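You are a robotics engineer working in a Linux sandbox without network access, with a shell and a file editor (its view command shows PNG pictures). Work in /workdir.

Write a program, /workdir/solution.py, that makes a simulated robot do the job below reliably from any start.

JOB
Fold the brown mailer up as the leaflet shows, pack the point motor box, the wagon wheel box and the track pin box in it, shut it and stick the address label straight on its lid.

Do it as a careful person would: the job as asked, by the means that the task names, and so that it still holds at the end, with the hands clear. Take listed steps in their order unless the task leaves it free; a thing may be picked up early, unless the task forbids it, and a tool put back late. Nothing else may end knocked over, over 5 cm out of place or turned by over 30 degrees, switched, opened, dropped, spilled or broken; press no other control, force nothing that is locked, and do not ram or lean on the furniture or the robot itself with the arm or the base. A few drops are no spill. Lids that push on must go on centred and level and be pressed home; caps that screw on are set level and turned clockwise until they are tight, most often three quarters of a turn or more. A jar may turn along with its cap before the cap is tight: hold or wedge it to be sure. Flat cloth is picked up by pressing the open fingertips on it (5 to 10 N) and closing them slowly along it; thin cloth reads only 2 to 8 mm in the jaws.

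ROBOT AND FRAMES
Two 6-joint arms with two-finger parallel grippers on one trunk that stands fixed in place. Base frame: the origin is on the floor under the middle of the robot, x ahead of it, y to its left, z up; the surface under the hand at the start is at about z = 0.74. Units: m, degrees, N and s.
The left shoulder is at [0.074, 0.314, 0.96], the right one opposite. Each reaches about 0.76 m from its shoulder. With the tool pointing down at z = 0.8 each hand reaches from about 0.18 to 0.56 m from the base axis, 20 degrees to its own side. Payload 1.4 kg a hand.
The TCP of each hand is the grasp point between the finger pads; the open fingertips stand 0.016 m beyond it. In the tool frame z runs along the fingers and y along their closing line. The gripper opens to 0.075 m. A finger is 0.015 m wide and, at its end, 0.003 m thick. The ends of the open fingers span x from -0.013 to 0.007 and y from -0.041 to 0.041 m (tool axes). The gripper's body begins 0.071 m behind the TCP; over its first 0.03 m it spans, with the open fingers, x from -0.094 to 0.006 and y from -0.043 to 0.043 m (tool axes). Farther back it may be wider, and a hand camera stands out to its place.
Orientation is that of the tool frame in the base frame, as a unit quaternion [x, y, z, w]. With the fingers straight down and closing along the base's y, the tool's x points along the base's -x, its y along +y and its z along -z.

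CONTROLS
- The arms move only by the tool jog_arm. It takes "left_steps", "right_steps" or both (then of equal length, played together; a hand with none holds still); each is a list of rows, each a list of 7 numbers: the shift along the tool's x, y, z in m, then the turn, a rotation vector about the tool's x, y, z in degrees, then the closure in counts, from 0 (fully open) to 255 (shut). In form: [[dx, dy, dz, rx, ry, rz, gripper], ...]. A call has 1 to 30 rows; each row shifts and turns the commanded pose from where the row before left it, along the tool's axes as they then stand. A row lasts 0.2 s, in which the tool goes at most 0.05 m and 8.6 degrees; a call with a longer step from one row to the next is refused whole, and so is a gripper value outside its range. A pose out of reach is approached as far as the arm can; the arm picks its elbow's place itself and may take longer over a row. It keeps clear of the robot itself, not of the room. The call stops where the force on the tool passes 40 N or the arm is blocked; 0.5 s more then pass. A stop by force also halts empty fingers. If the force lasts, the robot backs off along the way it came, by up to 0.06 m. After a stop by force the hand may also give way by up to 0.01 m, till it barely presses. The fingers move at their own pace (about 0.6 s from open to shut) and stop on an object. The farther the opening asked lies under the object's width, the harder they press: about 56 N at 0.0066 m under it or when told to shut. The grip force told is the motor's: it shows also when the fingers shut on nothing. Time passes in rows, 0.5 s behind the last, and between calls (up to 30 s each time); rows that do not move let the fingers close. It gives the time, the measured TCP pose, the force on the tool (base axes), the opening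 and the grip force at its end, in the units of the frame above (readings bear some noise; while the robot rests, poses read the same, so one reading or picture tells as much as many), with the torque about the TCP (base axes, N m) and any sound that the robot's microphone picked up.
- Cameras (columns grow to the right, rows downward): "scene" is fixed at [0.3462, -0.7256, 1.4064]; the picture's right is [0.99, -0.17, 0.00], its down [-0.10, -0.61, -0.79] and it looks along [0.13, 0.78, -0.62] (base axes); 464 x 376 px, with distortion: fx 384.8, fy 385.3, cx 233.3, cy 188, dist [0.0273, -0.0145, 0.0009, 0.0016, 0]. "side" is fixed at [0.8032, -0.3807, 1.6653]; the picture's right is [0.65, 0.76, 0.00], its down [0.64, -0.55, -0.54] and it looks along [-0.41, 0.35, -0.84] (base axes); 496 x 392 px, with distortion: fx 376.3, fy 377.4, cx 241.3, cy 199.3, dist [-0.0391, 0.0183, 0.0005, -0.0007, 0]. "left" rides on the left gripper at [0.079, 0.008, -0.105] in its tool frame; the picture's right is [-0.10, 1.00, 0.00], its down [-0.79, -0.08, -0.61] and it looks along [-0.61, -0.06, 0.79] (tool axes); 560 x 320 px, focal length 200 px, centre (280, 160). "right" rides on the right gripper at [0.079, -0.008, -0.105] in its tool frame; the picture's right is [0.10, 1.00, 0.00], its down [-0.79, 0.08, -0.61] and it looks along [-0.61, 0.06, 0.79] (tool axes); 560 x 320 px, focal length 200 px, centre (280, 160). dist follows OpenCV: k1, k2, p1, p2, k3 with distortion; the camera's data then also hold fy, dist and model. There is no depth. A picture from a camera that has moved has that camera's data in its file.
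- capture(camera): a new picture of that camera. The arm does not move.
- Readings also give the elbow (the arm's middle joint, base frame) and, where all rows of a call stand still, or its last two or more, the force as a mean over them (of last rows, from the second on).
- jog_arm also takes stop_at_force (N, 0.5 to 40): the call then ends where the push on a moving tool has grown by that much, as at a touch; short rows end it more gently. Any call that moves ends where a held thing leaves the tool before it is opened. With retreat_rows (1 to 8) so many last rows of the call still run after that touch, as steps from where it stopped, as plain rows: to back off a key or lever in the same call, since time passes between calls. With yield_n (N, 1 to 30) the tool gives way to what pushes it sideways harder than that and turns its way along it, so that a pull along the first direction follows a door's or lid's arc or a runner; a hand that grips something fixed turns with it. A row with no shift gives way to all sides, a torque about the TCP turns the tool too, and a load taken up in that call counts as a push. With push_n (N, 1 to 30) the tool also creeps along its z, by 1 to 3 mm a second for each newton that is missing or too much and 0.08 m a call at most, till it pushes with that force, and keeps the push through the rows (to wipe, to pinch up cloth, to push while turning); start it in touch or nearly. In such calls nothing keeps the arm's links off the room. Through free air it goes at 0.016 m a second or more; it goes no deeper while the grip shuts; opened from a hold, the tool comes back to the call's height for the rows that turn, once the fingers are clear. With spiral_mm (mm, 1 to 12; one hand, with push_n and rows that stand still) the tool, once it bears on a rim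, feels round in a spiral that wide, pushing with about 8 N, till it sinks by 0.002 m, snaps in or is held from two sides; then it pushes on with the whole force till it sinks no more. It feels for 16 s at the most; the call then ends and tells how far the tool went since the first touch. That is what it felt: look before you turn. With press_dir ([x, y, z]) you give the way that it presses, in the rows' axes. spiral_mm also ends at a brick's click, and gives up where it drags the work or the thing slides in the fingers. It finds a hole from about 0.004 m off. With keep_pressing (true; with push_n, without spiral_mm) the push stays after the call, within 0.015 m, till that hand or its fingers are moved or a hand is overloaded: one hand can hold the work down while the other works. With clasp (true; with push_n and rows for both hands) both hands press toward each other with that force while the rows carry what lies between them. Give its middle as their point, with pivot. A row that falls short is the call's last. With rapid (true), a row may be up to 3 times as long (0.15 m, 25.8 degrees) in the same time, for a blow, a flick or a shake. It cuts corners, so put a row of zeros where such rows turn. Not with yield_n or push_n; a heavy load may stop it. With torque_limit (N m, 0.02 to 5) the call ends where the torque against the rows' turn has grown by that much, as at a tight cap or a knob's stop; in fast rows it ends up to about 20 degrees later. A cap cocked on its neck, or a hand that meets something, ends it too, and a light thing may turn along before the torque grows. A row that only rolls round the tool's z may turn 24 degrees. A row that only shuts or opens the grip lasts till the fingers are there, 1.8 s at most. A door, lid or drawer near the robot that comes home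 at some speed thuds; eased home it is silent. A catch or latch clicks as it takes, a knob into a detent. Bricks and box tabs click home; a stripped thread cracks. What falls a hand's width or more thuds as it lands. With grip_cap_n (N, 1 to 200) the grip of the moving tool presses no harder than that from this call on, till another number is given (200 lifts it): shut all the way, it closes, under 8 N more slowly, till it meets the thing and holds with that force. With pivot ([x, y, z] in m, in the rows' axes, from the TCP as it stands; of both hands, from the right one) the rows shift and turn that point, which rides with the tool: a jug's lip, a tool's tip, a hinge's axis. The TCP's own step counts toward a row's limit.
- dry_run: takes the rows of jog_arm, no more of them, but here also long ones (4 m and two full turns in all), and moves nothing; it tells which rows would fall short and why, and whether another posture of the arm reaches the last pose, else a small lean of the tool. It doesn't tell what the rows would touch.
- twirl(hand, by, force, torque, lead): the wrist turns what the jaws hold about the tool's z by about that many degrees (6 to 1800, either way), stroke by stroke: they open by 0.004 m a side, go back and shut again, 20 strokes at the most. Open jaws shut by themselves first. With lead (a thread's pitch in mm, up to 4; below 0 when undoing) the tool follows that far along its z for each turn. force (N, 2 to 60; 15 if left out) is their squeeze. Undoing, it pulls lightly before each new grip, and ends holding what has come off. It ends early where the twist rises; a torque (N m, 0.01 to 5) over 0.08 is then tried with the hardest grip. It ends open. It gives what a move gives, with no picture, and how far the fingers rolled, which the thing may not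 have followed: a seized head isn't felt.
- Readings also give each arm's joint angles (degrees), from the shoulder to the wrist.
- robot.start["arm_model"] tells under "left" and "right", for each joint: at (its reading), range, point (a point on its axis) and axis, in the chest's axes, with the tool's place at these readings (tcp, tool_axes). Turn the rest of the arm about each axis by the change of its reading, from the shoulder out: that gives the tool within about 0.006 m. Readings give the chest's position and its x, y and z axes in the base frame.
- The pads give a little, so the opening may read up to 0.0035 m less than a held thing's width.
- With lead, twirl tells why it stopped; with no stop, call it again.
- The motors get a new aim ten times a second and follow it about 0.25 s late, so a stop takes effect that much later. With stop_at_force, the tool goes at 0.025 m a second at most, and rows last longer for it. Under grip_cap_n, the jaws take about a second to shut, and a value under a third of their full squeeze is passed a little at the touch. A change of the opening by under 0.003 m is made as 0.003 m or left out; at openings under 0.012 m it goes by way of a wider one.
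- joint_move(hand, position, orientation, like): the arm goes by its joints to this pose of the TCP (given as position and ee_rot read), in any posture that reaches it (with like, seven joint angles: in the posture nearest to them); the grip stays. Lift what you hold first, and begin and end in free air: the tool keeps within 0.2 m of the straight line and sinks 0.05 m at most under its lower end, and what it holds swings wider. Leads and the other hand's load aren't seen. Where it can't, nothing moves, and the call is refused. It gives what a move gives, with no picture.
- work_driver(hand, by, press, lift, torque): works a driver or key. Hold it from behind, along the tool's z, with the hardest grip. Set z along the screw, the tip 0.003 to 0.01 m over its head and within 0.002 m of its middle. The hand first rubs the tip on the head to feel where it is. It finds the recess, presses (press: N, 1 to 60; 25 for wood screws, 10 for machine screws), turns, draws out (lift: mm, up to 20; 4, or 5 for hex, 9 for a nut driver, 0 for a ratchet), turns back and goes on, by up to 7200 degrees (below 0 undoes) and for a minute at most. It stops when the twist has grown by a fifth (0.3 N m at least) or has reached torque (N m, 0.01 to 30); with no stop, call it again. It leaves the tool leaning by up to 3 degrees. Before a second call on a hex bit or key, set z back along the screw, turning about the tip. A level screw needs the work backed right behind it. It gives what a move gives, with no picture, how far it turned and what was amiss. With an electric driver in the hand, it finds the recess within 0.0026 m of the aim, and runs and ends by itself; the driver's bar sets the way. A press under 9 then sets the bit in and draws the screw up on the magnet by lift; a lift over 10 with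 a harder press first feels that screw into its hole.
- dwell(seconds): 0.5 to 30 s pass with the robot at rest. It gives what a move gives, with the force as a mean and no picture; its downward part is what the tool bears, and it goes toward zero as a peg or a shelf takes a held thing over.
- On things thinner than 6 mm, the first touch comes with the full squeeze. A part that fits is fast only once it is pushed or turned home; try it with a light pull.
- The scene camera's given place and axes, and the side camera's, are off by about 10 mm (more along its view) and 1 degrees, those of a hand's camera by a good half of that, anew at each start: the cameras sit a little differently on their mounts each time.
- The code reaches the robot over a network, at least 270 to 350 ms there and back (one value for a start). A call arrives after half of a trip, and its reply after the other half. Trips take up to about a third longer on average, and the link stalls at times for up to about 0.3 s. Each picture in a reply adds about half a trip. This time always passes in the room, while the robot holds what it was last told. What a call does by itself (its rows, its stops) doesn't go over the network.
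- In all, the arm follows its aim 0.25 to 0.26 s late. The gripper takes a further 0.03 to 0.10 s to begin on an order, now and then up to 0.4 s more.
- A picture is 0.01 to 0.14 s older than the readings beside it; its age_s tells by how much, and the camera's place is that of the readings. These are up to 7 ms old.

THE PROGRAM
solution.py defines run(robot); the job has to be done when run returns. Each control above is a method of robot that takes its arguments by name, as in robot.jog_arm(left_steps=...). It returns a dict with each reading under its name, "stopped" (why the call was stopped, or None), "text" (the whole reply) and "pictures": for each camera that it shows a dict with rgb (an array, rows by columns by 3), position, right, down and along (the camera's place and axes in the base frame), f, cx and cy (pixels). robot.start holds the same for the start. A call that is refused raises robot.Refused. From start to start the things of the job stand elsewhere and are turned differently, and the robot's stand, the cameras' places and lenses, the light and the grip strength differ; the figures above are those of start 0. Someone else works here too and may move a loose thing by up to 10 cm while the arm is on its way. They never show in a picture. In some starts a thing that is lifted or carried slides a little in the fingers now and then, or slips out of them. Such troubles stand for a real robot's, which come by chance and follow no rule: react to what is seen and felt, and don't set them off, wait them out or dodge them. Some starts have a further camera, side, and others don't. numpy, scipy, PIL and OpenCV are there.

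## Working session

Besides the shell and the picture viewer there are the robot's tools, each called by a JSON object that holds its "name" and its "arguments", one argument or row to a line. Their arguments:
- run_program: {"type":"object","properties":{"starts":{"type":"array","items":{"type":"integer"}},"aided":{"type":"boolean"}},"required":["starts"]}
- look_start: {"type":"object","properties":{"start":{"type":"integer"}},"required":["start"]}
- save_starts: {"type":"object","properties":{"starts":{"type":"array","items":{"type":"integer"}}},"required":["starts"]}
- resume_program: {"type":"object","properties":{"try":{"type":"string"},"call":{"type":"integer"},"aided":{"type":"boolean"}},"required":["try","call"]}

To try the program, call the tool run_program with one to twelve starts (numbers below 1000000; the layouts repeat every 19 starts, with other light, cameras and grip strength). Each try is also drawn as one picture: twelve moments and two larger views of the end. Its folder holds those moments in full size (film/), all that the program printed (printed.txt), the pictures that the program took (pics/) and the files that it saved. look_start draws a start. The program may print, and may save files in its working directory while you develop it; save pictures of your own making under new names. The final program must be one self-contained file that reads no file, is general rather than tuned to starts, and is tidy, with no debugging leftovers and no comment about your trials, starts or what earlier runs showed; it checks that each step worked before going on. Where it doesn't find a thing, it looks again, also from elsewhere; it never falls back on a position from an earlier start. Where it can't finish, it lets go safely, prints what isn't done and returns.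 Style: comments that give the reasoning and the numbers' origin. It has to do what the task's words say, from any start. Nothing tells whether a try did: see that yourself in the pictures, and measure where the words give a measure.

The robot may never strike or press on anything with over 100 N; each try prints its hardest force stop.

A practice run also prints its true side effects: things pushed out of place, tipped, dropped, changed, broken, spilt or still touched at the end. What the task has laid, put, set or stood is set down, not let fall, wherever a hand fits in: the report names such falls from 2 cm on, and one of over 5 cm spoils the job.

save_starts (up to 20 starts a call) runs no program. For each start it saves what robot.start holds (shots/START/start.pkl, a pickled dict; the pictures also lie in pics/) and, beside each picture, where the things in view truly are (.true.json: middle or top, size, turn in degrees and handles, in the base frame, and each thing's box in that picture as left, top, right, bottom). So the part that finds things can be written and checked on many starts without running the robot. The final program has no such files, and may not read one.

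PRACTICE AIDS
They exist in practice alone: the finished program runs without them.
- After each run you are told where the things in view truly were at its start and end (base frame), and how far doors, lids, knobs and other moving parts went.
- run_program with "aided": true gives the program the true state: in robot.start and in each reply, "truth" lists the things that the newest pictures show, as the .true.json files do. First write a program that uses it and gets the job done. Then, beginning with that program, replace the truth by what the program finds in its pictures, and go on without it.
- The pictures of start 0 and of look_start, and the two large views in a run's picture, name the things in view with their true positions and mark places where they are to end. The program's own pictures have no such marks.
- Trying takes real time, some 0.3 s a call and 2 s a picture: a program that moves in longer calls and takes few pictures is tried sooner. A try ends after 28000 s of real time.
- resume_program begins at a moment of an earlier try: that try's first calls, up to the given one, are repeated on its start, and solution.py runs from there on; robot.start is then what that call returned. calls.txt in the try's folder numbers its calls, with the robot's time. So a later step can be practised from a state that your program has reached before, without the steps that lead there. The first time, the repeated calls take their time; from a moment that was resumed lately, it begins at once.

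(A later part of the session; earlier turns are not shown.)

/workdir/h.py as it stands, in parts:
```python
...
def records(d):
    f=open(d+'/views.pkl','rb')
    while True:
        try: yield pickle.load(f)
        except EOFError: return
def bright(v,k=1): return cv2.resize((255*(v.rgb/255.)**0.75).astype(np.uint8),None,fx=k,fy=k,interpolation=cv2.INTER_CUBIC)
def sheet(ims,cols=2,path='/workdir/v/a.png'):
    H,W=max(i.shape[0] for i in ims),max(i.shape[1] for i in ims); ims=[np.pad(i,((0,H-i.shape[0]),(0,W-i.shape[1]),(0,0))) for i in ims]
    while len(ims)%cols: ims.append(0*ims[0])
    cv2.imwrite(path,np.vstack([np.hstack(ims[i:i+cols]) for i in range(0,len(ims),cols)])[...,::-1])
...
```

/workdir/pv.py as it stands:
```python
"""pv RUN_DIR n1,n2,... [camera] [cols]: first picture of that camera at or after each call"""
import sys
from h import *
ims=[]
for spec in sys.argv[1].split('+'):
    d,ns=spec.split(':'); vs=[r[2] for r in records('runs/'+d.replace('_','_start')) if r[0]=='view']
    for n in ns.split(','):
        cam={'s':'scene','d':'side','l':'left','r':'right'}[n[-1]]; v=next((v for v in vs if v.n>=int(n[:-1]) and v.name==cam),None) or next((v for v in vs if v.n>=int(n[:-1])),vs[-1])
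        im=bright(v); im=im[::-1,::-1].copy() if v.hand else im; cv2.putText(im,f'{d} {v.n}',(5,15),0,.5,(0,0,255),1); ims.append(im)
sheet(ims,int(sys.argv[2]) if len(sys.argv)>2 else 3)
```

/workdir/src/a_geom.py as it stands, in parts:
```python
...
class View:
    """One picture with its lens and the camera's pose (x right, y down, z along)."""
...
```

```bash
cd /workdir && ./sl 90 200 21 'approach|drive' | tail -62; ./sl 90 200 24 'approach|drive' | tail -52 | head -36
```

```text
[220] nip 4v 0.87/621 e[13 3 1] LBear=9/10
[240] fold 1v 0.73/73 moved[-1.1 -3.3 0.6] e[13 -1 2] LBear=152/159
[248] check 2v 0.91/286 moved[0.7 3 -0.6] e[14 2 1] LBear=91/92
[265] nip 3v 0.94/540 e[14 -0 0] RBear=8/9
[284] fold 1v 0.71/80 e[12 1 0] RBear=152/162
[292] check 2v 0.90/373 e[14 1 0] RBear=90/93
CHECK ears 292 414s cpu31 [352 25] 3
[309] check 2v 0.71/263 moved[-0 -2.5 0.8] e[11 -1 1] TILT20 back=1/21
[326] check 2v 0.94/331 moved[-3.9 2.1 0.6] e[15 1 0] back=22/23
[339] check 2v 0.73/229 moved[-1.9 4.4 -0.4] e[13 2 0] back=31/33 Lwing=0/-14
[352] check 2v 0.81/320 e[14 1 0] back=38/38
[368] check 2v 0.80/317 moved[-3.4 1.1 0.6] e[13 2 1] back=39/40
[415] check 1v 0.91/186 e[15 2 0] 
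[462] check 1v 0.80/193 e[15 4 1] 
CHECK back 462 686s cpu42 [445 35] -16
[478] nip 2v 0.93/331 e[13 3 1] front=5/5
 STOP 495 stopped in row 2 (left hand): the force on the tool passed its limit at 45 N (the readings are from after the 
 !! folding the front panel: the move was stopped: stopped in row 2 (left hand): the force on the tool passed its limit at 45 N (the readings are from
 LAG 501 right [5 -0 -26 6 -1 -1] [0 0 -1] [-45 4 109 75 66 -92]
[503] check 2v 0.93/611 moved[3.7 0.2 -0.2] e[15 2 1] front=4
[521] nip 2v 0.94/329 e[13 2 1] front=11/11
 LAG 523 right [5 16 19 6 -1 0] [-0 -1 -0] [30 43 95 20 72 24]
[542] check 2v 0.89/314 moved[5.4 1.6 -2.8] e[14 2 0] front=44/46
[562] fold 2v 0.66/269 moved[4.8 0.4 -1.1] e[14 2 1] front=150/143 LFear=0/-12 RFear=0/-12
[572] check 4v 0.80/660 e[14 3 1] front=86/87 LFear=-4/-18 RFear=-16/-18
[589] fold 2v 0.69/276 e[14 2 1] LFear=-4/-31 RFear=-16/-31
[599] check 4v 0.80/672 e[14 2 1] front=92/94 LFear=-38/-36 RFear=-34/-36
CHECK front 599 928s cpu64 [457 35] -20
[600] drag 1v 0.89/228 e[15 3 1] 
[614] check 1v 0.87/280 e[14 2 1] 
[615] drag 1v 0.85/274 e[14 2 1] 
[626] check 1v 0.88/272 e[13 3 1] 
[651] check 4v 0.76/744 e[14 0 1] front=91/92 LFear=90/89
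[674] check 4v 0.83/815 moved[-0.9 -3.3 0.1] e[14 2 0] front=91/92 RFear=90/90
CHECK twisted 674 1090s cpu76 [355 11] -2
[676] drag 1v 0.81/155 e[14 4 0] 
[690] check 1v 0.88/288 e[13 3 1] 
[710] hold_back_up 3v 0.72/334 e[14 -0 1] back=91/90
[714] hold_back_up 3v 0.73/343 e[14 0 1] back=90/90
 STOP 725 stopped in row 6 (left hand): the arm was blocked; the commanded pose is now the measured one
[732] nip 4v 0.81/400 moved[-13.1 -31.9 8.9] e[14 1 0] Linner=-0/1 RBear=90/105
[734] check 2v 0.78/155 e[15 1 0] Louter=0/0 Ltop=-1/-1 RBear=90/105
[751] nip 4v 0.71/356 moved[-10.6 -17.3 7.8] e[14 2 0] Linner=1/1 RBear=90/115
[755] check 4v 0.71/351 e[14 1 0] Louter=0/1 Ltop=-0/-1 RBear=90/114
 NOTE 766 left hand out of reach, approa row 3 (row 3: the arm would meet the robot's body; short by 0.004 m and 1.0 degr
 NOTE 770 left hand out of reach, approa row 2 (row 2: the arm would meet the robot's body; short by 0.003 m and 3.0 degr
 NOTE 771 left hand out of reach, approa row 1 (row 1: the arm would meet the robot's body; short by 0.004 m and 2.0 degr
[777] nip 4v 0.67/273 e[14 3 1] Linner=-2/1 RBear=90/114
[781] check 4v 0.70/285 e[13 3 1] Louter=-1/1 Ltop=-1/-1 RBear=90/114
 bear 0 6.0 [1.4 -0.1 2.5] 759.5
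 bear 0 6.0 [0.5 1.2 9.2] 759.2
 bear 0 6.0 [0.5 -0.9 4.3] 759.6
 NOTE 796 left hand out of reach, approa row 3 (row 3: the arm would meet the robot's body; short by 0.004 m and 1.0 degr
 NOTE 801 left hand out of reach, approa row 2 (row 2: the arm would meet the robot's body; short by 0.002 m and 3.0 degr
 NOTE 802 left hand out of reach, approa row 1 (row 1: the arm would meet the robot's body; short by 0.004 m and 1.0 degr
[808] nip 4v 0.69/283 e[13 2 1] Linner=-1/1 RBear=90/115
[812] check 4v 0.69/292 e[13 2 1] Louter=0/1 Ltop=-0/-1 RBear=90/115
 File "/workdir/src/h_sides.py", line 194, in fold_sides
 File "/workdir/src/h_sides.py", line 170, in fold_side
 File "/workdir/src/f_job.py", line 268, in insist
lib.Defeat: rolling the left side wall in

[299] check 1v 0.75/229 e[-14 -10 -1] 
[317] check 2v 0.81/362 moved[-3.2 -0.1 -0.6] e[-14 -11 -2] back=37/37
[367] check 1v 0.91/190 e[-14 -12 -2] 
 LAG 368 right [3 4 -10 1 -1 -1] [0 0 0] [-61 1 107 68 70 -95]
[417] check 1v 0.90/179 e[-14 -12 -2] 
CHECK back 417 645s cpu49 [412 -12] 12
[435] nip 3v 0.76/514 moved[3 0.8 0.3] e[-14 -12 -1] front=-0/0
[437] check 2v 0.77/285 e[-13 -12 -1] front=-0/0
[454] nip 3v 0.80/508 moved[2.6 -0.4 0.2] e[-14 -12 -1] front=9/10
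[478] check 2v 0.82/320 moved[3.4 -0.3 1.6] e[-14 -10 -2] front=47/47
 touch left 5.2 [1 3 20]
[500] fold 2v 0.74/368 moved[5.8 -1.2 2.9] e[-14 -12 -2] front=150/142 LFear=0/-10 RFear=0/-10
[510] check 4v 0.73/740 e[-14 -11 -2] front=85/86 LFear=-11/-11 RFear=-9/-11
 touch left 5.1 [-2 4 21]
[531] fold 2v 0.69/330 e[-15 -11 -2] front=156/148 LFear=-11/-25 RFear=-9/-25
[541] check 4v 0.72/714 e[-13 -11 -2] front=91/92 LFear=-34/-33 RFear=-7/-33
CHECK front 541 856s cpu67 [431 -13] 17
[542] drag 1v 0.70/230 e[-13 -11 -2] RFear=-7/-33
[554] check 1v 0.68/274 e[-14 -10 -1] RFear=-7/-33
[577] check 4v 0.76/798 e[-15 -11 -1] front=91/91 LFear=91/89 RFear=-7/-33
[602] check 4v 0.78/956 moved[-1.1 -3.3 -0.5] e[-15 -10 -2] front=90/91 RFear=90/90
CHECK twisted 602 1000s cpu80 [354 -12] 0
[617] hold_back_up 3v 0.70/539 moved[6.7 -0 2.8] e[-15 -10 -2] back=92/91
[620] hold_back_up 2v 0.74/347 moved[8.9 2.1 0.9] e[-16 -12 -1] back=89/90
[637] nip 2v 0.82/286 e[-14 -11 -2] Linner=8/11
[654] lift_side 4v 0.74/675 moved[-4.2 -6.8 2.9] e[-16 -11 -1] Louter=32 Ltop=7/1 Linner=6/16 RBear=88/93
 STOP 662 stopped in row 6 (left hand): the held thing left the tool; the commanded pose is now the measured one
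 bear 0 21 [-6 6.3 17.7] 770.0
[680] check 4v 0.72/532 moved[6.6 2.4 -3.7] e[-16 -12 -2] Louter=90/90 Ltop=93/75 Linner=94/104
CHECK left 680 1182s cpu89 [377 -14] 3
[712] nip 2v 0.69/169 e[-13 -10 -2] back=89/82 Ltop=90/75 Linner=90/105 Rinner=8/10
[732] lift_side 4v 0.65/544 moved[2.6 3.6 -0.8] e[-14 -10 -2] TILT2 back=89/82 Ltop=90/74 Linner=90/106 Router=35 Rtop=9/1 Rinner=8/16
 bear 0 21 [-6.4 -4.5 15.4] 770.3
 bear 0 21 [-8.7 -6.1 21.4] 769.5
[760] check 4v 0.72/625 e[-12 -8 -2] TILT2 Ltop=90/72 Linner=90/108 Router=90/90 Rtop=95/74 Rinner=93/105
CHECK tray 762 1349s cpu97 [366 83] 3
```

```bash
cd /workdir && cat src/i_pack.py src/k_label.py
```

```text
# ---------------------------------------------------------------- packing

CORNER = np.array([8.0, 0.0, 16.0])     # the fingertip's lowest corner when the hand is pitched forward


def box_grips(job, box, base):
    """Ways to carry a box, the plainest first: (pick pose on the box's top, pose in the mailer, width between the jaws).

    The fingers end 2.5 mm above the box's underside, so that it can be set on a wider one.
    """
    length, width, height = box.size
    sides = [(a, length, width) for a in (0, 180)] + [(a, width, length) for a in (90, 270) if length < OPEN - 12]

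    @cache
    def laid(pitch, along, across):
        grips = [(fork((off, 0, 2.5), 0, pitch, 0, CORNER), level(min(48.5 - along / 2, 18), 0, facing, base))
                 for facing in (0, -12) for off in (0, 10, 20, -10) if abs(off) < along / 2 - 9]
        return max(((job.rating("left", [(job.frame @ raised(place @ grip, up), job.mailer) for up in (0, 90 - base)], across + 12,
                                tuple("fingers " + n for n in ("floor", *(b.name for b in job.boxes))), 6), grip, place)
                    for grip, place in grips), key=lambda r: r[0])

    # Jaws that close askew turn the light box straight; that serves where the arm is at full stretch.
    for skew, (yaw, along, across), pitch in product((0, 14, -14, 26, -26), sides, (34, 40, 28, 46, 20)):
        room, grip, place = laid(pitch, along, across)
        if not skew or across < 55:
            yield room, level(0, 0, yaw + skew, -height) @ grip, place, grip, across, min(across + 22 + abs(skew) // 3, OPEN)


def take_box(job, box, base):
    """Pick a box up; returns its place in the mailer and the hand's pose on its underside."""
    rig, arm = job.rig, job.arms["left"]
    for _ in range(3):
        before, rated = box.frame, []
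        for room, key, *rest in box_grips(job, box, base):
            if not rated or room > max(r[0] for r in rated):
                keys = [(raised(box.frame @ key, up), job.mailer) for up in (0, 55)]
                rated.append((min(room, job.rating("left", keys, rest[-1], ("fingers board", "fingers " + box.name), 6)), key, *rest))
                if rated[-1][0] >= 6:
                    break
        room, key, place, grip, across, opening = max(rated, key=lambda r: r[0])
        B_LOG("    grip", round(room), box.name, yaw_of(key) - 180, key[2, 2], across)
        job.approach("left", lambda: raised(box.frame @ key, 55), opening, thing=box)
        if np.linalg.norm(gap(before, box.frame)) < 25:
            break
    rig.go("left", raised(box.frame @ key, 20), slack=12)
    rig.settle("left")
    job.spot(box, "left")
    rig.go("left", raised(box.frame @ key, 7), speed=50, slack=12)
    rig.settle("left")
    under = raised(box.frame @ key, -2.5)       # the open fingertips feel what the box lies on
    rig.touch("left", under, CORNER, 5)
    rig.go("left", box.frame @ key, speed=25, slack=12)
    rig.pinch("left", across - 5, across + 3, grip_cap_n=15)     # the full squeeze would crush such thin card
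    return place, grip, across


def put_box(job, box, place, grip, across):
    rig, arm, height = job.rig, job.arms["left"], box.size[2]
    turned = level(0, 0, 0 if across == box.size[1] else 90, height)
    arm.load, box.frame = (box.solid, inverse(grip) @ turned), None
    rig.go("left", raised(arm.true(arm.aim_q), 45), slack=20)
    job.approach("left", lambda: raised(job.frame @ place @ grip, 95 - place[2, 3]), 0)
    if arm.opening < across - 5:
        raise Trouble("it has slipped out of the fingers")
    # It may have slid in the fingers; the hand's camera shows by how much.
    held = arm.now() @ arm.load[1]
    if box.find([rig.look("left")], held, rise=2):
        B_LOG("    slid", 0, gap(held, box.frame)[[0, 1, 2, 5]], box.quality)
        grip = grip @ inverse(arm.now()) @ pose(np.clip(held[:3, 3] - box.frame[:3, 3], -15, 15)) @ arm.now()
    box.frame = None
    for up, speed in ((86 - place[2, 3], 120), (12, 120), (-1, 30)):
        rig.go("left", raised(job.frame @ place @ grip, up), speed=speed)
        if up > 0:
            rig.settle("left")
    arm.load, box.frame = None, job.frame @ place @ turned
    rig.grasp("left", min(across + 12, OPEN), grip_cap_n=200)
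    rig.go("left", raised(job.frame @ place @ grip, 90 - place[2, 3]))


def pack_box(job, box, base):
    arm = job.arms["left"]

    def act():
        job.spot(box, "left", fixed=True)
        place, grip, across = take_box(job, box, base)
        taken = arm.true(arm.aim_q)
        try:
            put_box(job, box, place, grip, across)
        except Trouble:
            if arm.load and arm.opening > across - 5:       # still in the fingers: it is set back, not dropped
                job.travel("left", raised(taken, 45))
                job.rig.go("left", taken, speed=50, slack=20)
            raise

    def check():
        job.approach("left", lambda: job.frame @ tool((-20, 45, 150), (10, -10), -75), OPEN)
        job.spot(box, "left")
        return (abs(carry(inverse(job.frame), box.frame[:3, 3]) - (0, 0, 35)) < (40, 70, 30)).all()

    job.insist(f"packing the {box.name}", act, check)
    job.boxes.remove(box)


def pack(job):
    """The hand is too wide to lay the boxes side by side; stacked, the largest lowest, they stay 20 mm under the lid."""
    job.park("right")
    shift_mailer(job, lambda: closing_station(job), move_tray)
    base = CARD
    for box in job.boxes[:]:
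        pack_box(job, box, base)
        base += box.size[2]
        B_MARK(job, box.name.split()[1])


# ---------------------------------------------------------------- the label

GRIP_X = -31.0      # where the fingertips take the label, from its middle: 9 mm in from its free end
PLACE = level(0, -20, 0, TOP)       # where the leaflet has it: upright, a little right of the lid's middle


def label_key(frame, x, z, grip):
    """The right hand with its fingertips at (x, z) of a label's frame, diving steeply and skewed in the jaws' plane."""
    dive, skew, camera = grip
    return frame @ pose((x, 0, z), turn((0, dive, 0)) @ turn((0, 0, skew))) @ astride((0, 0, 0), (1, 0, 0), (0, camera, 0))


def on_feeder(job):
    """The label is there if its place is much brighter than the feeder's top behind it."""
    patches = [carry(job.label.frame, block(x, (-20, -10, 0, 10, 20), [0])) for x in ((0, 10, 20, 30), (55, 65, 75, 85))]
    for camera in job.cameras("right"):
        view = job.rig.look(camera)
        if all(view.sees(patch).mean() > 0.6 for patch in patches):
            label, top = (np.percentile(view.sample(view.pixels(p[view.sees(p)])[None], view.light), 70) for p in patches)
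            B_LOG("    feeder", 0, camera, label - top)
            return label - top > 0.35
    raise Trouble("the feeder is hidden")


def peel_label(job):
    """Pinch the label's free end and draw it up and off; returns the grip."""
    rig, label, arm = job.rig, job.label, job.arms["right"]
    job.spot(label, "right", fixed=True)

    def room(grip):
        return min(job.rating("right", [(label_key(frame, x, z, grip), job.mailer) for x, z in way], opening,
                              ("fingers label", *FINGERS_ON_CARD), 6, 8)
                   for frame, way, opening in ((label.frame, ((-60, 5), (GRIP_X, 0), (-70, 95)), 20),
                                               (job.frame @ PLACE, ((-15, 60), (GRIP_X, 6), (-70, 20)), 6)))

    grip = max(((dive, skew, camera) for skew in (0, 12, -12, 24, -24) for dive in (45, 52, 38) for camera in (-1, 1)), key=room)
    B_LOG("    grip", round(room(grip)) - 9 * (grip != (45, 0, -1)), grip)
    job.approach("right", lambda: label_key(label.frame, -66, 8, grip), 20, thing=label)
    rig.go("right", label_key(label.frame, -50, 0, grip))
    rig.settle("right")
    job.spot(label, "right")
    rig.go("right", label_key(label.frame, GRIP_X, 0, grip), speed=40)
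    rig.settle("right")
    rig.grasp("right", 0)
    rig.go("right", *(label_key(label.frame, x, z, grip) for x, z in ((GRIP_X - 4, 12), (-48, 35), (-72, 95))), speed=40, slack=20)
    if on_feeder(job):
        raise Trouble("the fingers have missed it")
    # It hangs from the fingers with its glue bare, and must touch nothing on its way.
    arm.load = Solid([block((GRIP_X, 25), (-32, 32), (-70, 0))]), inverse(label_key(np.eye(4), GRIP_X, 0, grip))
    return grip


def lay_label(job, grip):
    """The hanging far end touches first; the rest is laid down after it, and held while the fingers slide off the glue."""
    rig = job.rig

    def key(x, z):
        return label_key(job.frame @ PLACE, GRIP_X + x, z, grip)

    # The label hangs some 65 degrees steep from fingers that dive at 45; each degree more brings its end 1 mm nearer.
    lead = grip[0] - 34
    job.approach("right", lambda: key(0, 90), 0)
    job.arms["right"].load = None
    job.busy.add("right")
    rig.go("right", key(lead, 62), speed=40)
    rig.settle("right")
    rig.go("right", *(key(lead * share, z) for share, z in ((1, 42), (0.65, 30), (0.25, 16), (0, 6))), speed=40)
    job.hold("left", [(x, PLACE[1, 3]) for x in (22, 30)], 8, [key(0, 6), key(-21, 5)], z=TOP)
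    rig.grasp("right", 6, may_stop=True)
    rig.go("right", key(-9, 5), key(-21, 5), speed=20)
    rig.go("right", key(-43, 20), speed=40)
    job.busy.clear()
    job.lift("left")


def label_on_lid(job):
    """The label's frame if it is seen on the lid, where it is all that is not brown."""
    stuck = Thing("label", lambda view: -brown(view), slab_marks(80, 60, 0, (1, 3, 6)), job.label.solid.pieces, TOP, None, [0])
    views = [job.rig.look(camera) for camera in ("right", *job.rig.fixed)]
    return stuck.frame if stuck.find(views, job.frame @ PLACE) else None


def smooth_label(job):
    """Press it on from the end that sticks to the end that is free; the fingers do not slide, which would ruck it."""
    def key(x, z, pitch):
        return job.frame @ PLACE @ fork((x, 0, z), 0, pitch, 0, CORNER)

    pitch = job.feasible("right", [(p, [(key(x, 12, p), job.mailer) for x in (30, -30)]) for p in (10, 20, 30, 40)], 36)
    job.approach("right", lambda: key(30, 30, pitch), 36)
    job.rig.go("right", key(30, 6, pitch))
    job.rig.touch("right", key(30, 0, pitch), CORNER, 8)
    for before, x in ((30, 15), (15, 0), (0, -15), (-15, -30)):
        pressed = job.arms["right"].pressing(key(x, 0, pitch), -8 * UP)
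        job.rig.go("right", key(before, 16, pitch), key(x, 16, pitch), key(x, 1, pitch), pressed, pressed, speed=50)
    job.lift("right")


def stick_label(job):
    def act():
        if job.label.frame is None or on_feeder(job):
            lay_label(job, peel_label(job))
        smooth_label(job)

    def check():
        job.park("left")
        job.approach("right", lambda: job.frame @ PLACE @ tool((-10, 0, 60), (20, 0)), OPEN)
        place = label_on_lid(job)
        B_LOG("    label", 0, place is not None and gap(job.frame @ PLACE, place))
        return place is not None

    job.insist("sticking the label on", act, check, 3)
    job.park()
    B_MARK(job, "stuck")
```

```bash
cd /workdir && sed -n '350,380p' runs/090_start20/calls.txt | tr '\n' ';'; echo; sed -n '478,503p' runs/090_start21/calls.txt | tr '\n' ';'; tail -1 runs/090_start22/calls.txt; python3 pv.py 090_20:359l,360s,375s+090_21:486l,487s,502s 3
```

```text
350 469.4 s jog_arm;351 475.1 s jog_arm;352 475.4 s capture;353 476.7 s jog_arm;354 477.8 s jog_arm;355 478.8 s jog_arm;356 480.1 s jog_arm;357 482.1 s jog_arm;358 485.4 s jog_arm;359 485.8 s capture;360 486.4 s capture;361 487.7 s jog_arm;362 488.8 s jog_arm;363 489.9 s jog_arm;364 490.9 s jog_arm;365 492.2 s jog_arm;366 493.2 s jog_arm;367 494.3 s jog_arm;368 495.3 s jog_arm;369 496.7 s jog_arm;370 499.2 s jog_arm;371 500.9 s jog_arm;372 502.1 s jog_arm;373 504.1 s jog_arm;374 506.5 s jog_arm;375 511.9 s jog_arm;376 512.2 s capture;377 512.7 s capture;378 520.1 s jog_arm;379 520.5 s capture;380 521.9 s jog_arm;
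478 615.5 s capture;479 622.2 s jog_arm;480 626.0 s jog_arm;481 626.3 s capture;482 627.5 s jog_arm;483 628.6 s jog_arm;484 629.6 s jog_arm;485 630.7 s jog_arm;486 633.0 s jog_arm;487 638.7 s jog_arm;488 639.0 s capture;489 640.2 s jog_arm;490 641.2 s jog_arm;491 642.4 s jog_arm;492 643.5 s jog_arm;493 644.5 s jog_arm;494 645.5 s jog_arm;495 646.7 s jog_arm;496 647.9 s jog_arm;497 649.9 s jog_arm;498 651.6 s jog_arm;499 653.5 s jog_arm;500 656.4 s jog_arm;501 660.3 s jog_arm;502 660.6 s capture;503 661.1 s capture;1121 1653.5 s capture
```

View /workdir/v/a.png

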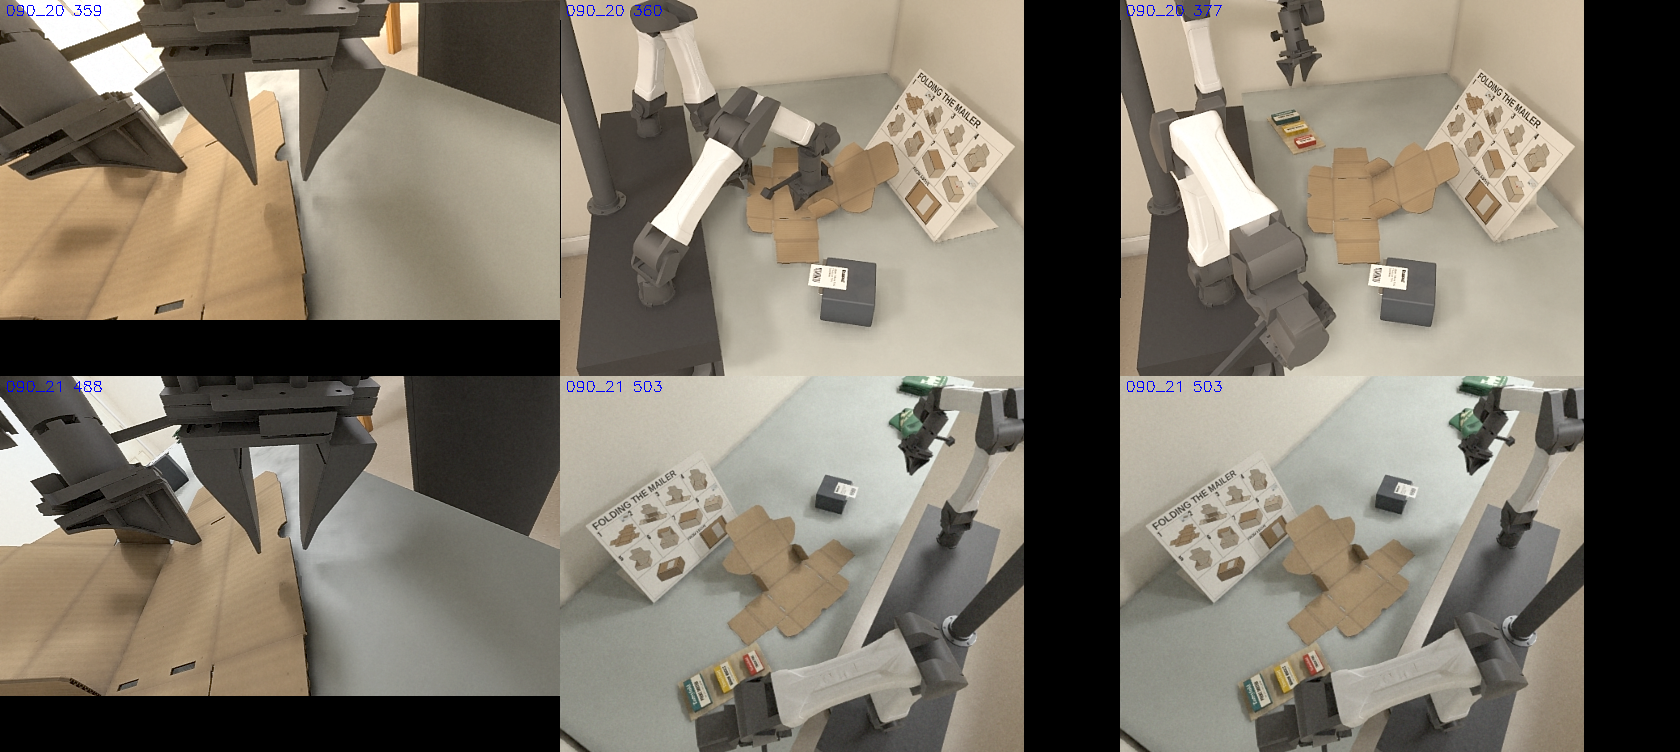

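```bash
cd /workdir && grep -H 'heard' runs/0{7,8,9}*/log.txt | sed 's/runs.//; s/.log.txt: *NOTE//' | tr '\n' ';' | cut -c1-2500; echo; for s in 22 23; do ./sl 90 200 $s 'approach|drive' | sed -n '/CHECK twisted/,/CHECK tray/p'; done
```

```text
082_start25 680 heard click, click;082_start25 827 heard click, click;082_start25 958 heard crack;082_start29 601 heard click, click;088_start29 668 heard click, click;090_start22 548 heard click, click;090_start22 935 heard click, click;090_start23 563 heard click, click;090_start23 655 heard click, click;090_start23 701 heard thud;

CHECK twisted 480 803s cpu62 [363 -9] 0
[494] hold_back_up 2v 0.84/402 e[-4 -4 -1] back=90/90
[510] nip 2v 0.83/274 e[-4 -4 -1] Linner=9/11
[529] lift_side 4v 0.71/625 moved[0.3 -0.3 3.1] e[-6 -3 -0] TILT3 Louter=44 Ltop=4/1 Linner=4/15
 STOP 537 stopped in row 6 (left hand): the held thing left the tool; the commanded pose is now the measured one
 NOTE 548 heard click, click
 bear 0 21 [-3.9 4.3 16.1] 769.4
 bear 0 21 [-8.3 4.8 24.4] 768.3
[556] check 4v 0.84/580 moved[6.5 0.2 -6.3] e[-4 -3 -1] Louter=89/90 Ltop=82/86 Linner=82/94
[579] check 3v 0.85/543 e[-3 -4 -1] Louter=90/90 Ltop=94/88
CHECK left 579 1037s cpu72 [369 -14] -2
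 bear 0 6.0 [-1.1 -0.3 7.3] 757.3
 STOP 606 stopped in row 6 (right hand): the arm was blocked; the commanded pose is now the measured one
[613] nip 4v 0.71/388 moved[6.6 24.9 4.2] e[-2 -4 -1] Rinner=1/2
[615] check 2v 0.74/213 e[-2 -4 -1] Router=0/1 Rtop=1/-2
 LAG 616 right [-12 -8 1 -2 3 -0] [1 1 0] [16 21 131 13 90 11]
[632] nip 2v 0.74/227 moved[3 2.5 1.8] e[-4 -5 -1] Rinner=1/3
[634] check 2v 0.75/230 e[-4 -4 -1] Router=0/1 Rtop=1/-2
[651] nip 2v 0.73/217 e[-3 -4 -1] Rinner=1/3
[653] check 2v 0.73/214 e[-3 -3 -1] Router=1/1 Rtop=1/-2
[668] nip 2v 0.73/228 moved[2.7 -0.3 1.4] e[-4 -4 -1] Rinner=2/4
 NOTE 681 right hand out of reach, appro row 14 (row 14: the arm would meet the other arm; short by 0.006 m and 2.0 degre
[686] lift_side 2v 0.70/331 e[-7 -3 -1] TILT3 Router=39 Rtop=9/7
 STOP 695 stopped in row 6 (right hand): the held thing left the tool; the commanded pose is now the measured one
[710] check 4v 0.67/530 moved[2.6 0.4 2 ] e[-3 -5 -2] Router=90/90 Rtop=93/79 Rinner=92/100
CHECK tray 712 1321s cpu85 [383 11] 7
CHECK twisted 496 771s cpu61 [363 -10] -1
[509] hold_back_up 2v 0.67/382 e[-11 1 0] back=90/91
[523] nip 2v 0.83/291 e[-11 1 -0] Linner=8/9
[540] lift_side 4v 0.70/690 moved[-0.9 -2.1 4.6] e[-12 1 0] TILT3 Louter=36 Ltop=5/2 Linner=4/16 RBear=90/95
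 STOP 549 stopped in row 6 (left hand): the held thing left the tool; the commanded pose is now the measured one
 bear 0 21 [-10.4 5.8 16.6] 769.4
 bear 0 21 [-11.3 8.5 23.4] 769.0
 NOTE 563 heard click, click
[568] check 4v 0.73/533 moved[3.4 2.1 -5.8] e[-12 2 -0] Louter=90/90 Ltop=79/81 Linner=80/98
[590] check 4v 0.67/511 e[-12 2 -0] Louter=89/90 Ltop=94/82 Linner=92/98
CHECK left 590 982s cpu72 [363 -13] -1
[621] nip 2v 0.66/175 e[-9 0 -1] Ltop=90/82 Linner=90/98 Rinner=8/8
 NOTE 631 right hand out of reach, appro row 14 (row 14: the arm would meet the other arm; short by 0.003 m and 1.0 degre
[638] lift_side 4v 0.62/517 moved[-0.4 3.5 -0.4] e[-12 1 -1] Ltop=90/82 Linner=90/98 Router=35 Rtop=8/1 Rinner=8/15
 NOTE 655 heard click, click
 bear 0 21 [-7.4 -1.6 20 ] 769.1
[662] check 2v 0.72/257 e[-10 2 -0] Ltop=90/82 Linner=90/99 Router=90/90 Rtop=94/90
CHECK tray 664 1154s cpu77 [365 -8] -1
```

```bash
cd /workdir && python3 pv.py 090_24:656l,677l,679s+090_24:760d,757r,777l 3
```

```text
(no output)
```

View /workdir/v/a.png

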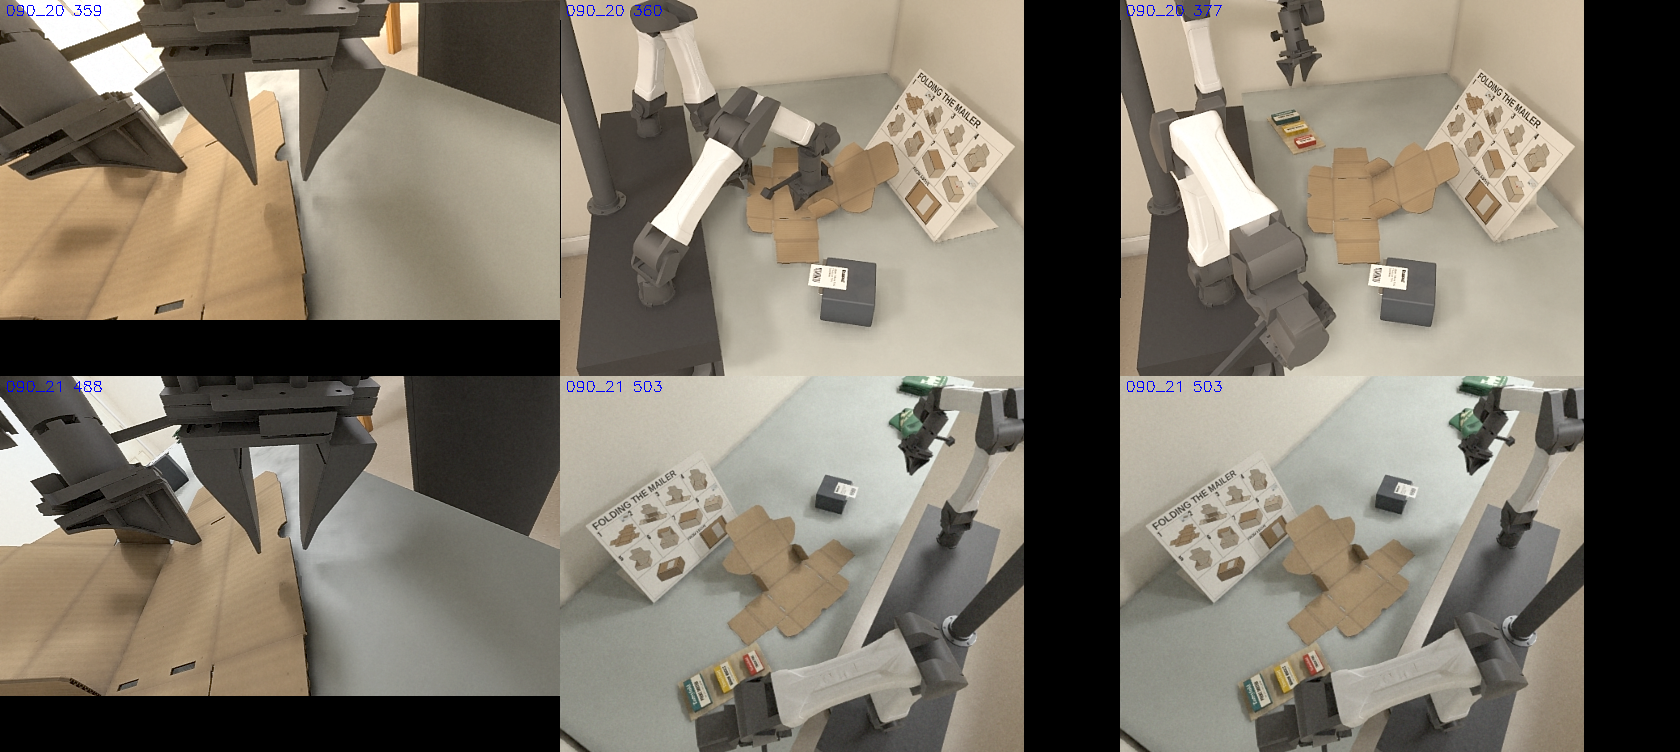

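```bash
cd /workdir && cat > pv.py <<'E'
"""pv RUN_DIR:n1c,n2c+... [cols] [zoom]: first picture of that camera at or after each call"""
import sys
from h import *
View.__setstate__=lambda v,d:v.__dict__.update(d)
ims=[]
for spec in sys.argv[1].split('+'):
    d,ns=spec.split(':'); vs=[r[2] for r in records('runs/'+d.replace('_','_start')) if r[0]=='view']
    for n in ns.split(','):
        cam={'s':'scene','d':'side','l':'left','r':'right'}[n[-1]]; v=next((v for v in vs if v.n>=int(n[:-1]) and v.name==cam),None) or next((v for v in vs if v.n>=int(n[:-1])),vs[-1])
        if v.rgb.ndim<3: v.rgb=cv2.imdecode(v.rgb,1)
        im=bright(v,float(sys.argv[3]) if len(sys.argv)>3 else 1); im=im[::-1,::-1].copy() if v.hand else im; cv2.putText(im,f'{d} {v.n}',(5,15),0,.5,(0,0,255),1); ims.append(im)
sheet(ims,int(sys.argv[2]) if len(sys.argv)>2 else 3)
E
./sl 90 200 22 | sed -n '/CHECK shut/,$p' | head -30; ./sl 90 14 23; ./sl 90 20 26; python3 pv.py 090_22:1032r,1038r,1042r,1043s+090_21:716l,730s 3
```

```text
CHECK shut 1025 1709s cpu111 [480 -10] -3
 feeder 0 right 1.1
 grip 6 (45, 0, -1)
 feeder 0 right 1.2
 !! sticking the label on: the fingers have missed it
 label 0 False
 feeder 0 scene 1.1
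 grip 6 (45, 0, -1)
 feeder 0 right 1.2
 !! sticking the label on: the fingers have missed it
 label 0 False
 feeder 0 scene 1.1
 grip 6 (45, 0, -1)
 feeder 0 right 1.2
 !! sticking the label on: the fingers have missed it
 label 0 False
 File "/workdir/src/k_label.py", line 113, in stick_label
 File "/workdir/src/f_job.py", line 268, in insist
lib.Defeat: sticking the label on

== 090_start23
[911] approach 1v 0.73/145 e[-7 2 -0] Ltop=90/81 Linner=90/98
 grip 6 track pin box -180.0 -0.8 40
 bear 0 5 [0 -0.8 0 ] 786.5
 bear 0 5 [-1.2 0.8 0.3] 784.2
 bear 0 5 [0.1 1.3 1.1] 783.5
 bear 0 5 [-0.9 -0.9 -0.7] 781.6
 bear 0 5 [-0.4 -0.3 0.4] 780.5
 !! packing the track pin box: the left hand feels nothing to bear on
[942] approach 1v 0.72/146 e[-7 2 -0] Ltop=90/81 Linner=90/98
 File "/workdir/src/i_pack.py", line 112, in pack
 File "/workdir/src/i_pack.py", line 102, in pack_box
 File "/workdir/src/f_job.py", line 268, in insist
lib.Defeat: packing the track pin box

== 090_start26
[604] lift_side 2v 0.71/403 moved[-5 -3 3.7] e[9 0 0] Louter=36 Ltop=7/2 Linner=6/17 Lwing=0/-7 RBear=92/99
 NOTE 605 left hand out of reach, approa row 15 (row 15: the arm would meet the robot's body; short by 0.011 m and 2.0 de
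 NOTE 606 left hand out of reach, approa row 1 (row 1: the arm would meet the robot's body; short by 0.011 m and 2.0 degr
 NOTE 607 left hand out of reach, approa row 1 (row 1: the arm would meet the robot's body; short by 0.01 m and 2.0 degre
 !! rolling the left side wall in: the left hand finds no free way to [307 264 789]
[617] check 4v 0.74/863 moved[-4 3.6 -0.6] e[-2 2 1] TILT38 back=43 Louter=33/33 Ltop=9/2 Linner=10/16
[618] drag 1v 0.77/363 e[-2 1 1] TILT38 Ltop=9/2 Linner=10/16
[620] approach 1v 0.83/188 e[-4 1 0] TILT38 Linner=10/16
[638] check 1v 0.90/266 e[11 -0 -0] 
 hold -1 (12, (0, 130), 28, 60)
[642] approach 2v 0.70/376 e[9 -2 0] Louter=33/17 Ltop=9/2 Linner=10/16
[650] approach 1v 0.67/105 moved[-0.9 1.6 2.5] e[10 0 1] back=40/40 LFear=89/96 Louter=33/-0 Ltop=9/2 Linner=10/16
[661] hold_back_up 4v 0.62/456 moved[3.1 0.6 0.3] e[10 1 -0] back=90/92 Louter=33/9 Ltop=9/2 Linner=10/16
 !! rolling the left side wall in: the left hand finds no free way to [339 280 789]
[671] check 4v 0.73/919 moved[-19.4 -14.6 -2.6] e[-1 3 0] TILT38 back=42 Louter=11/10 Ltop=7/2 Linner=6/16 RFear=88/82
 File "/workdir/src/h_sides.py", line 194, in fold_sides
 File "/workdir/src/h_sides.py", line 170, in fold_side
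 File "/workdir/src/f_job.py", line 268, in insist
lib.Defeat: rolling the left side wall in
```

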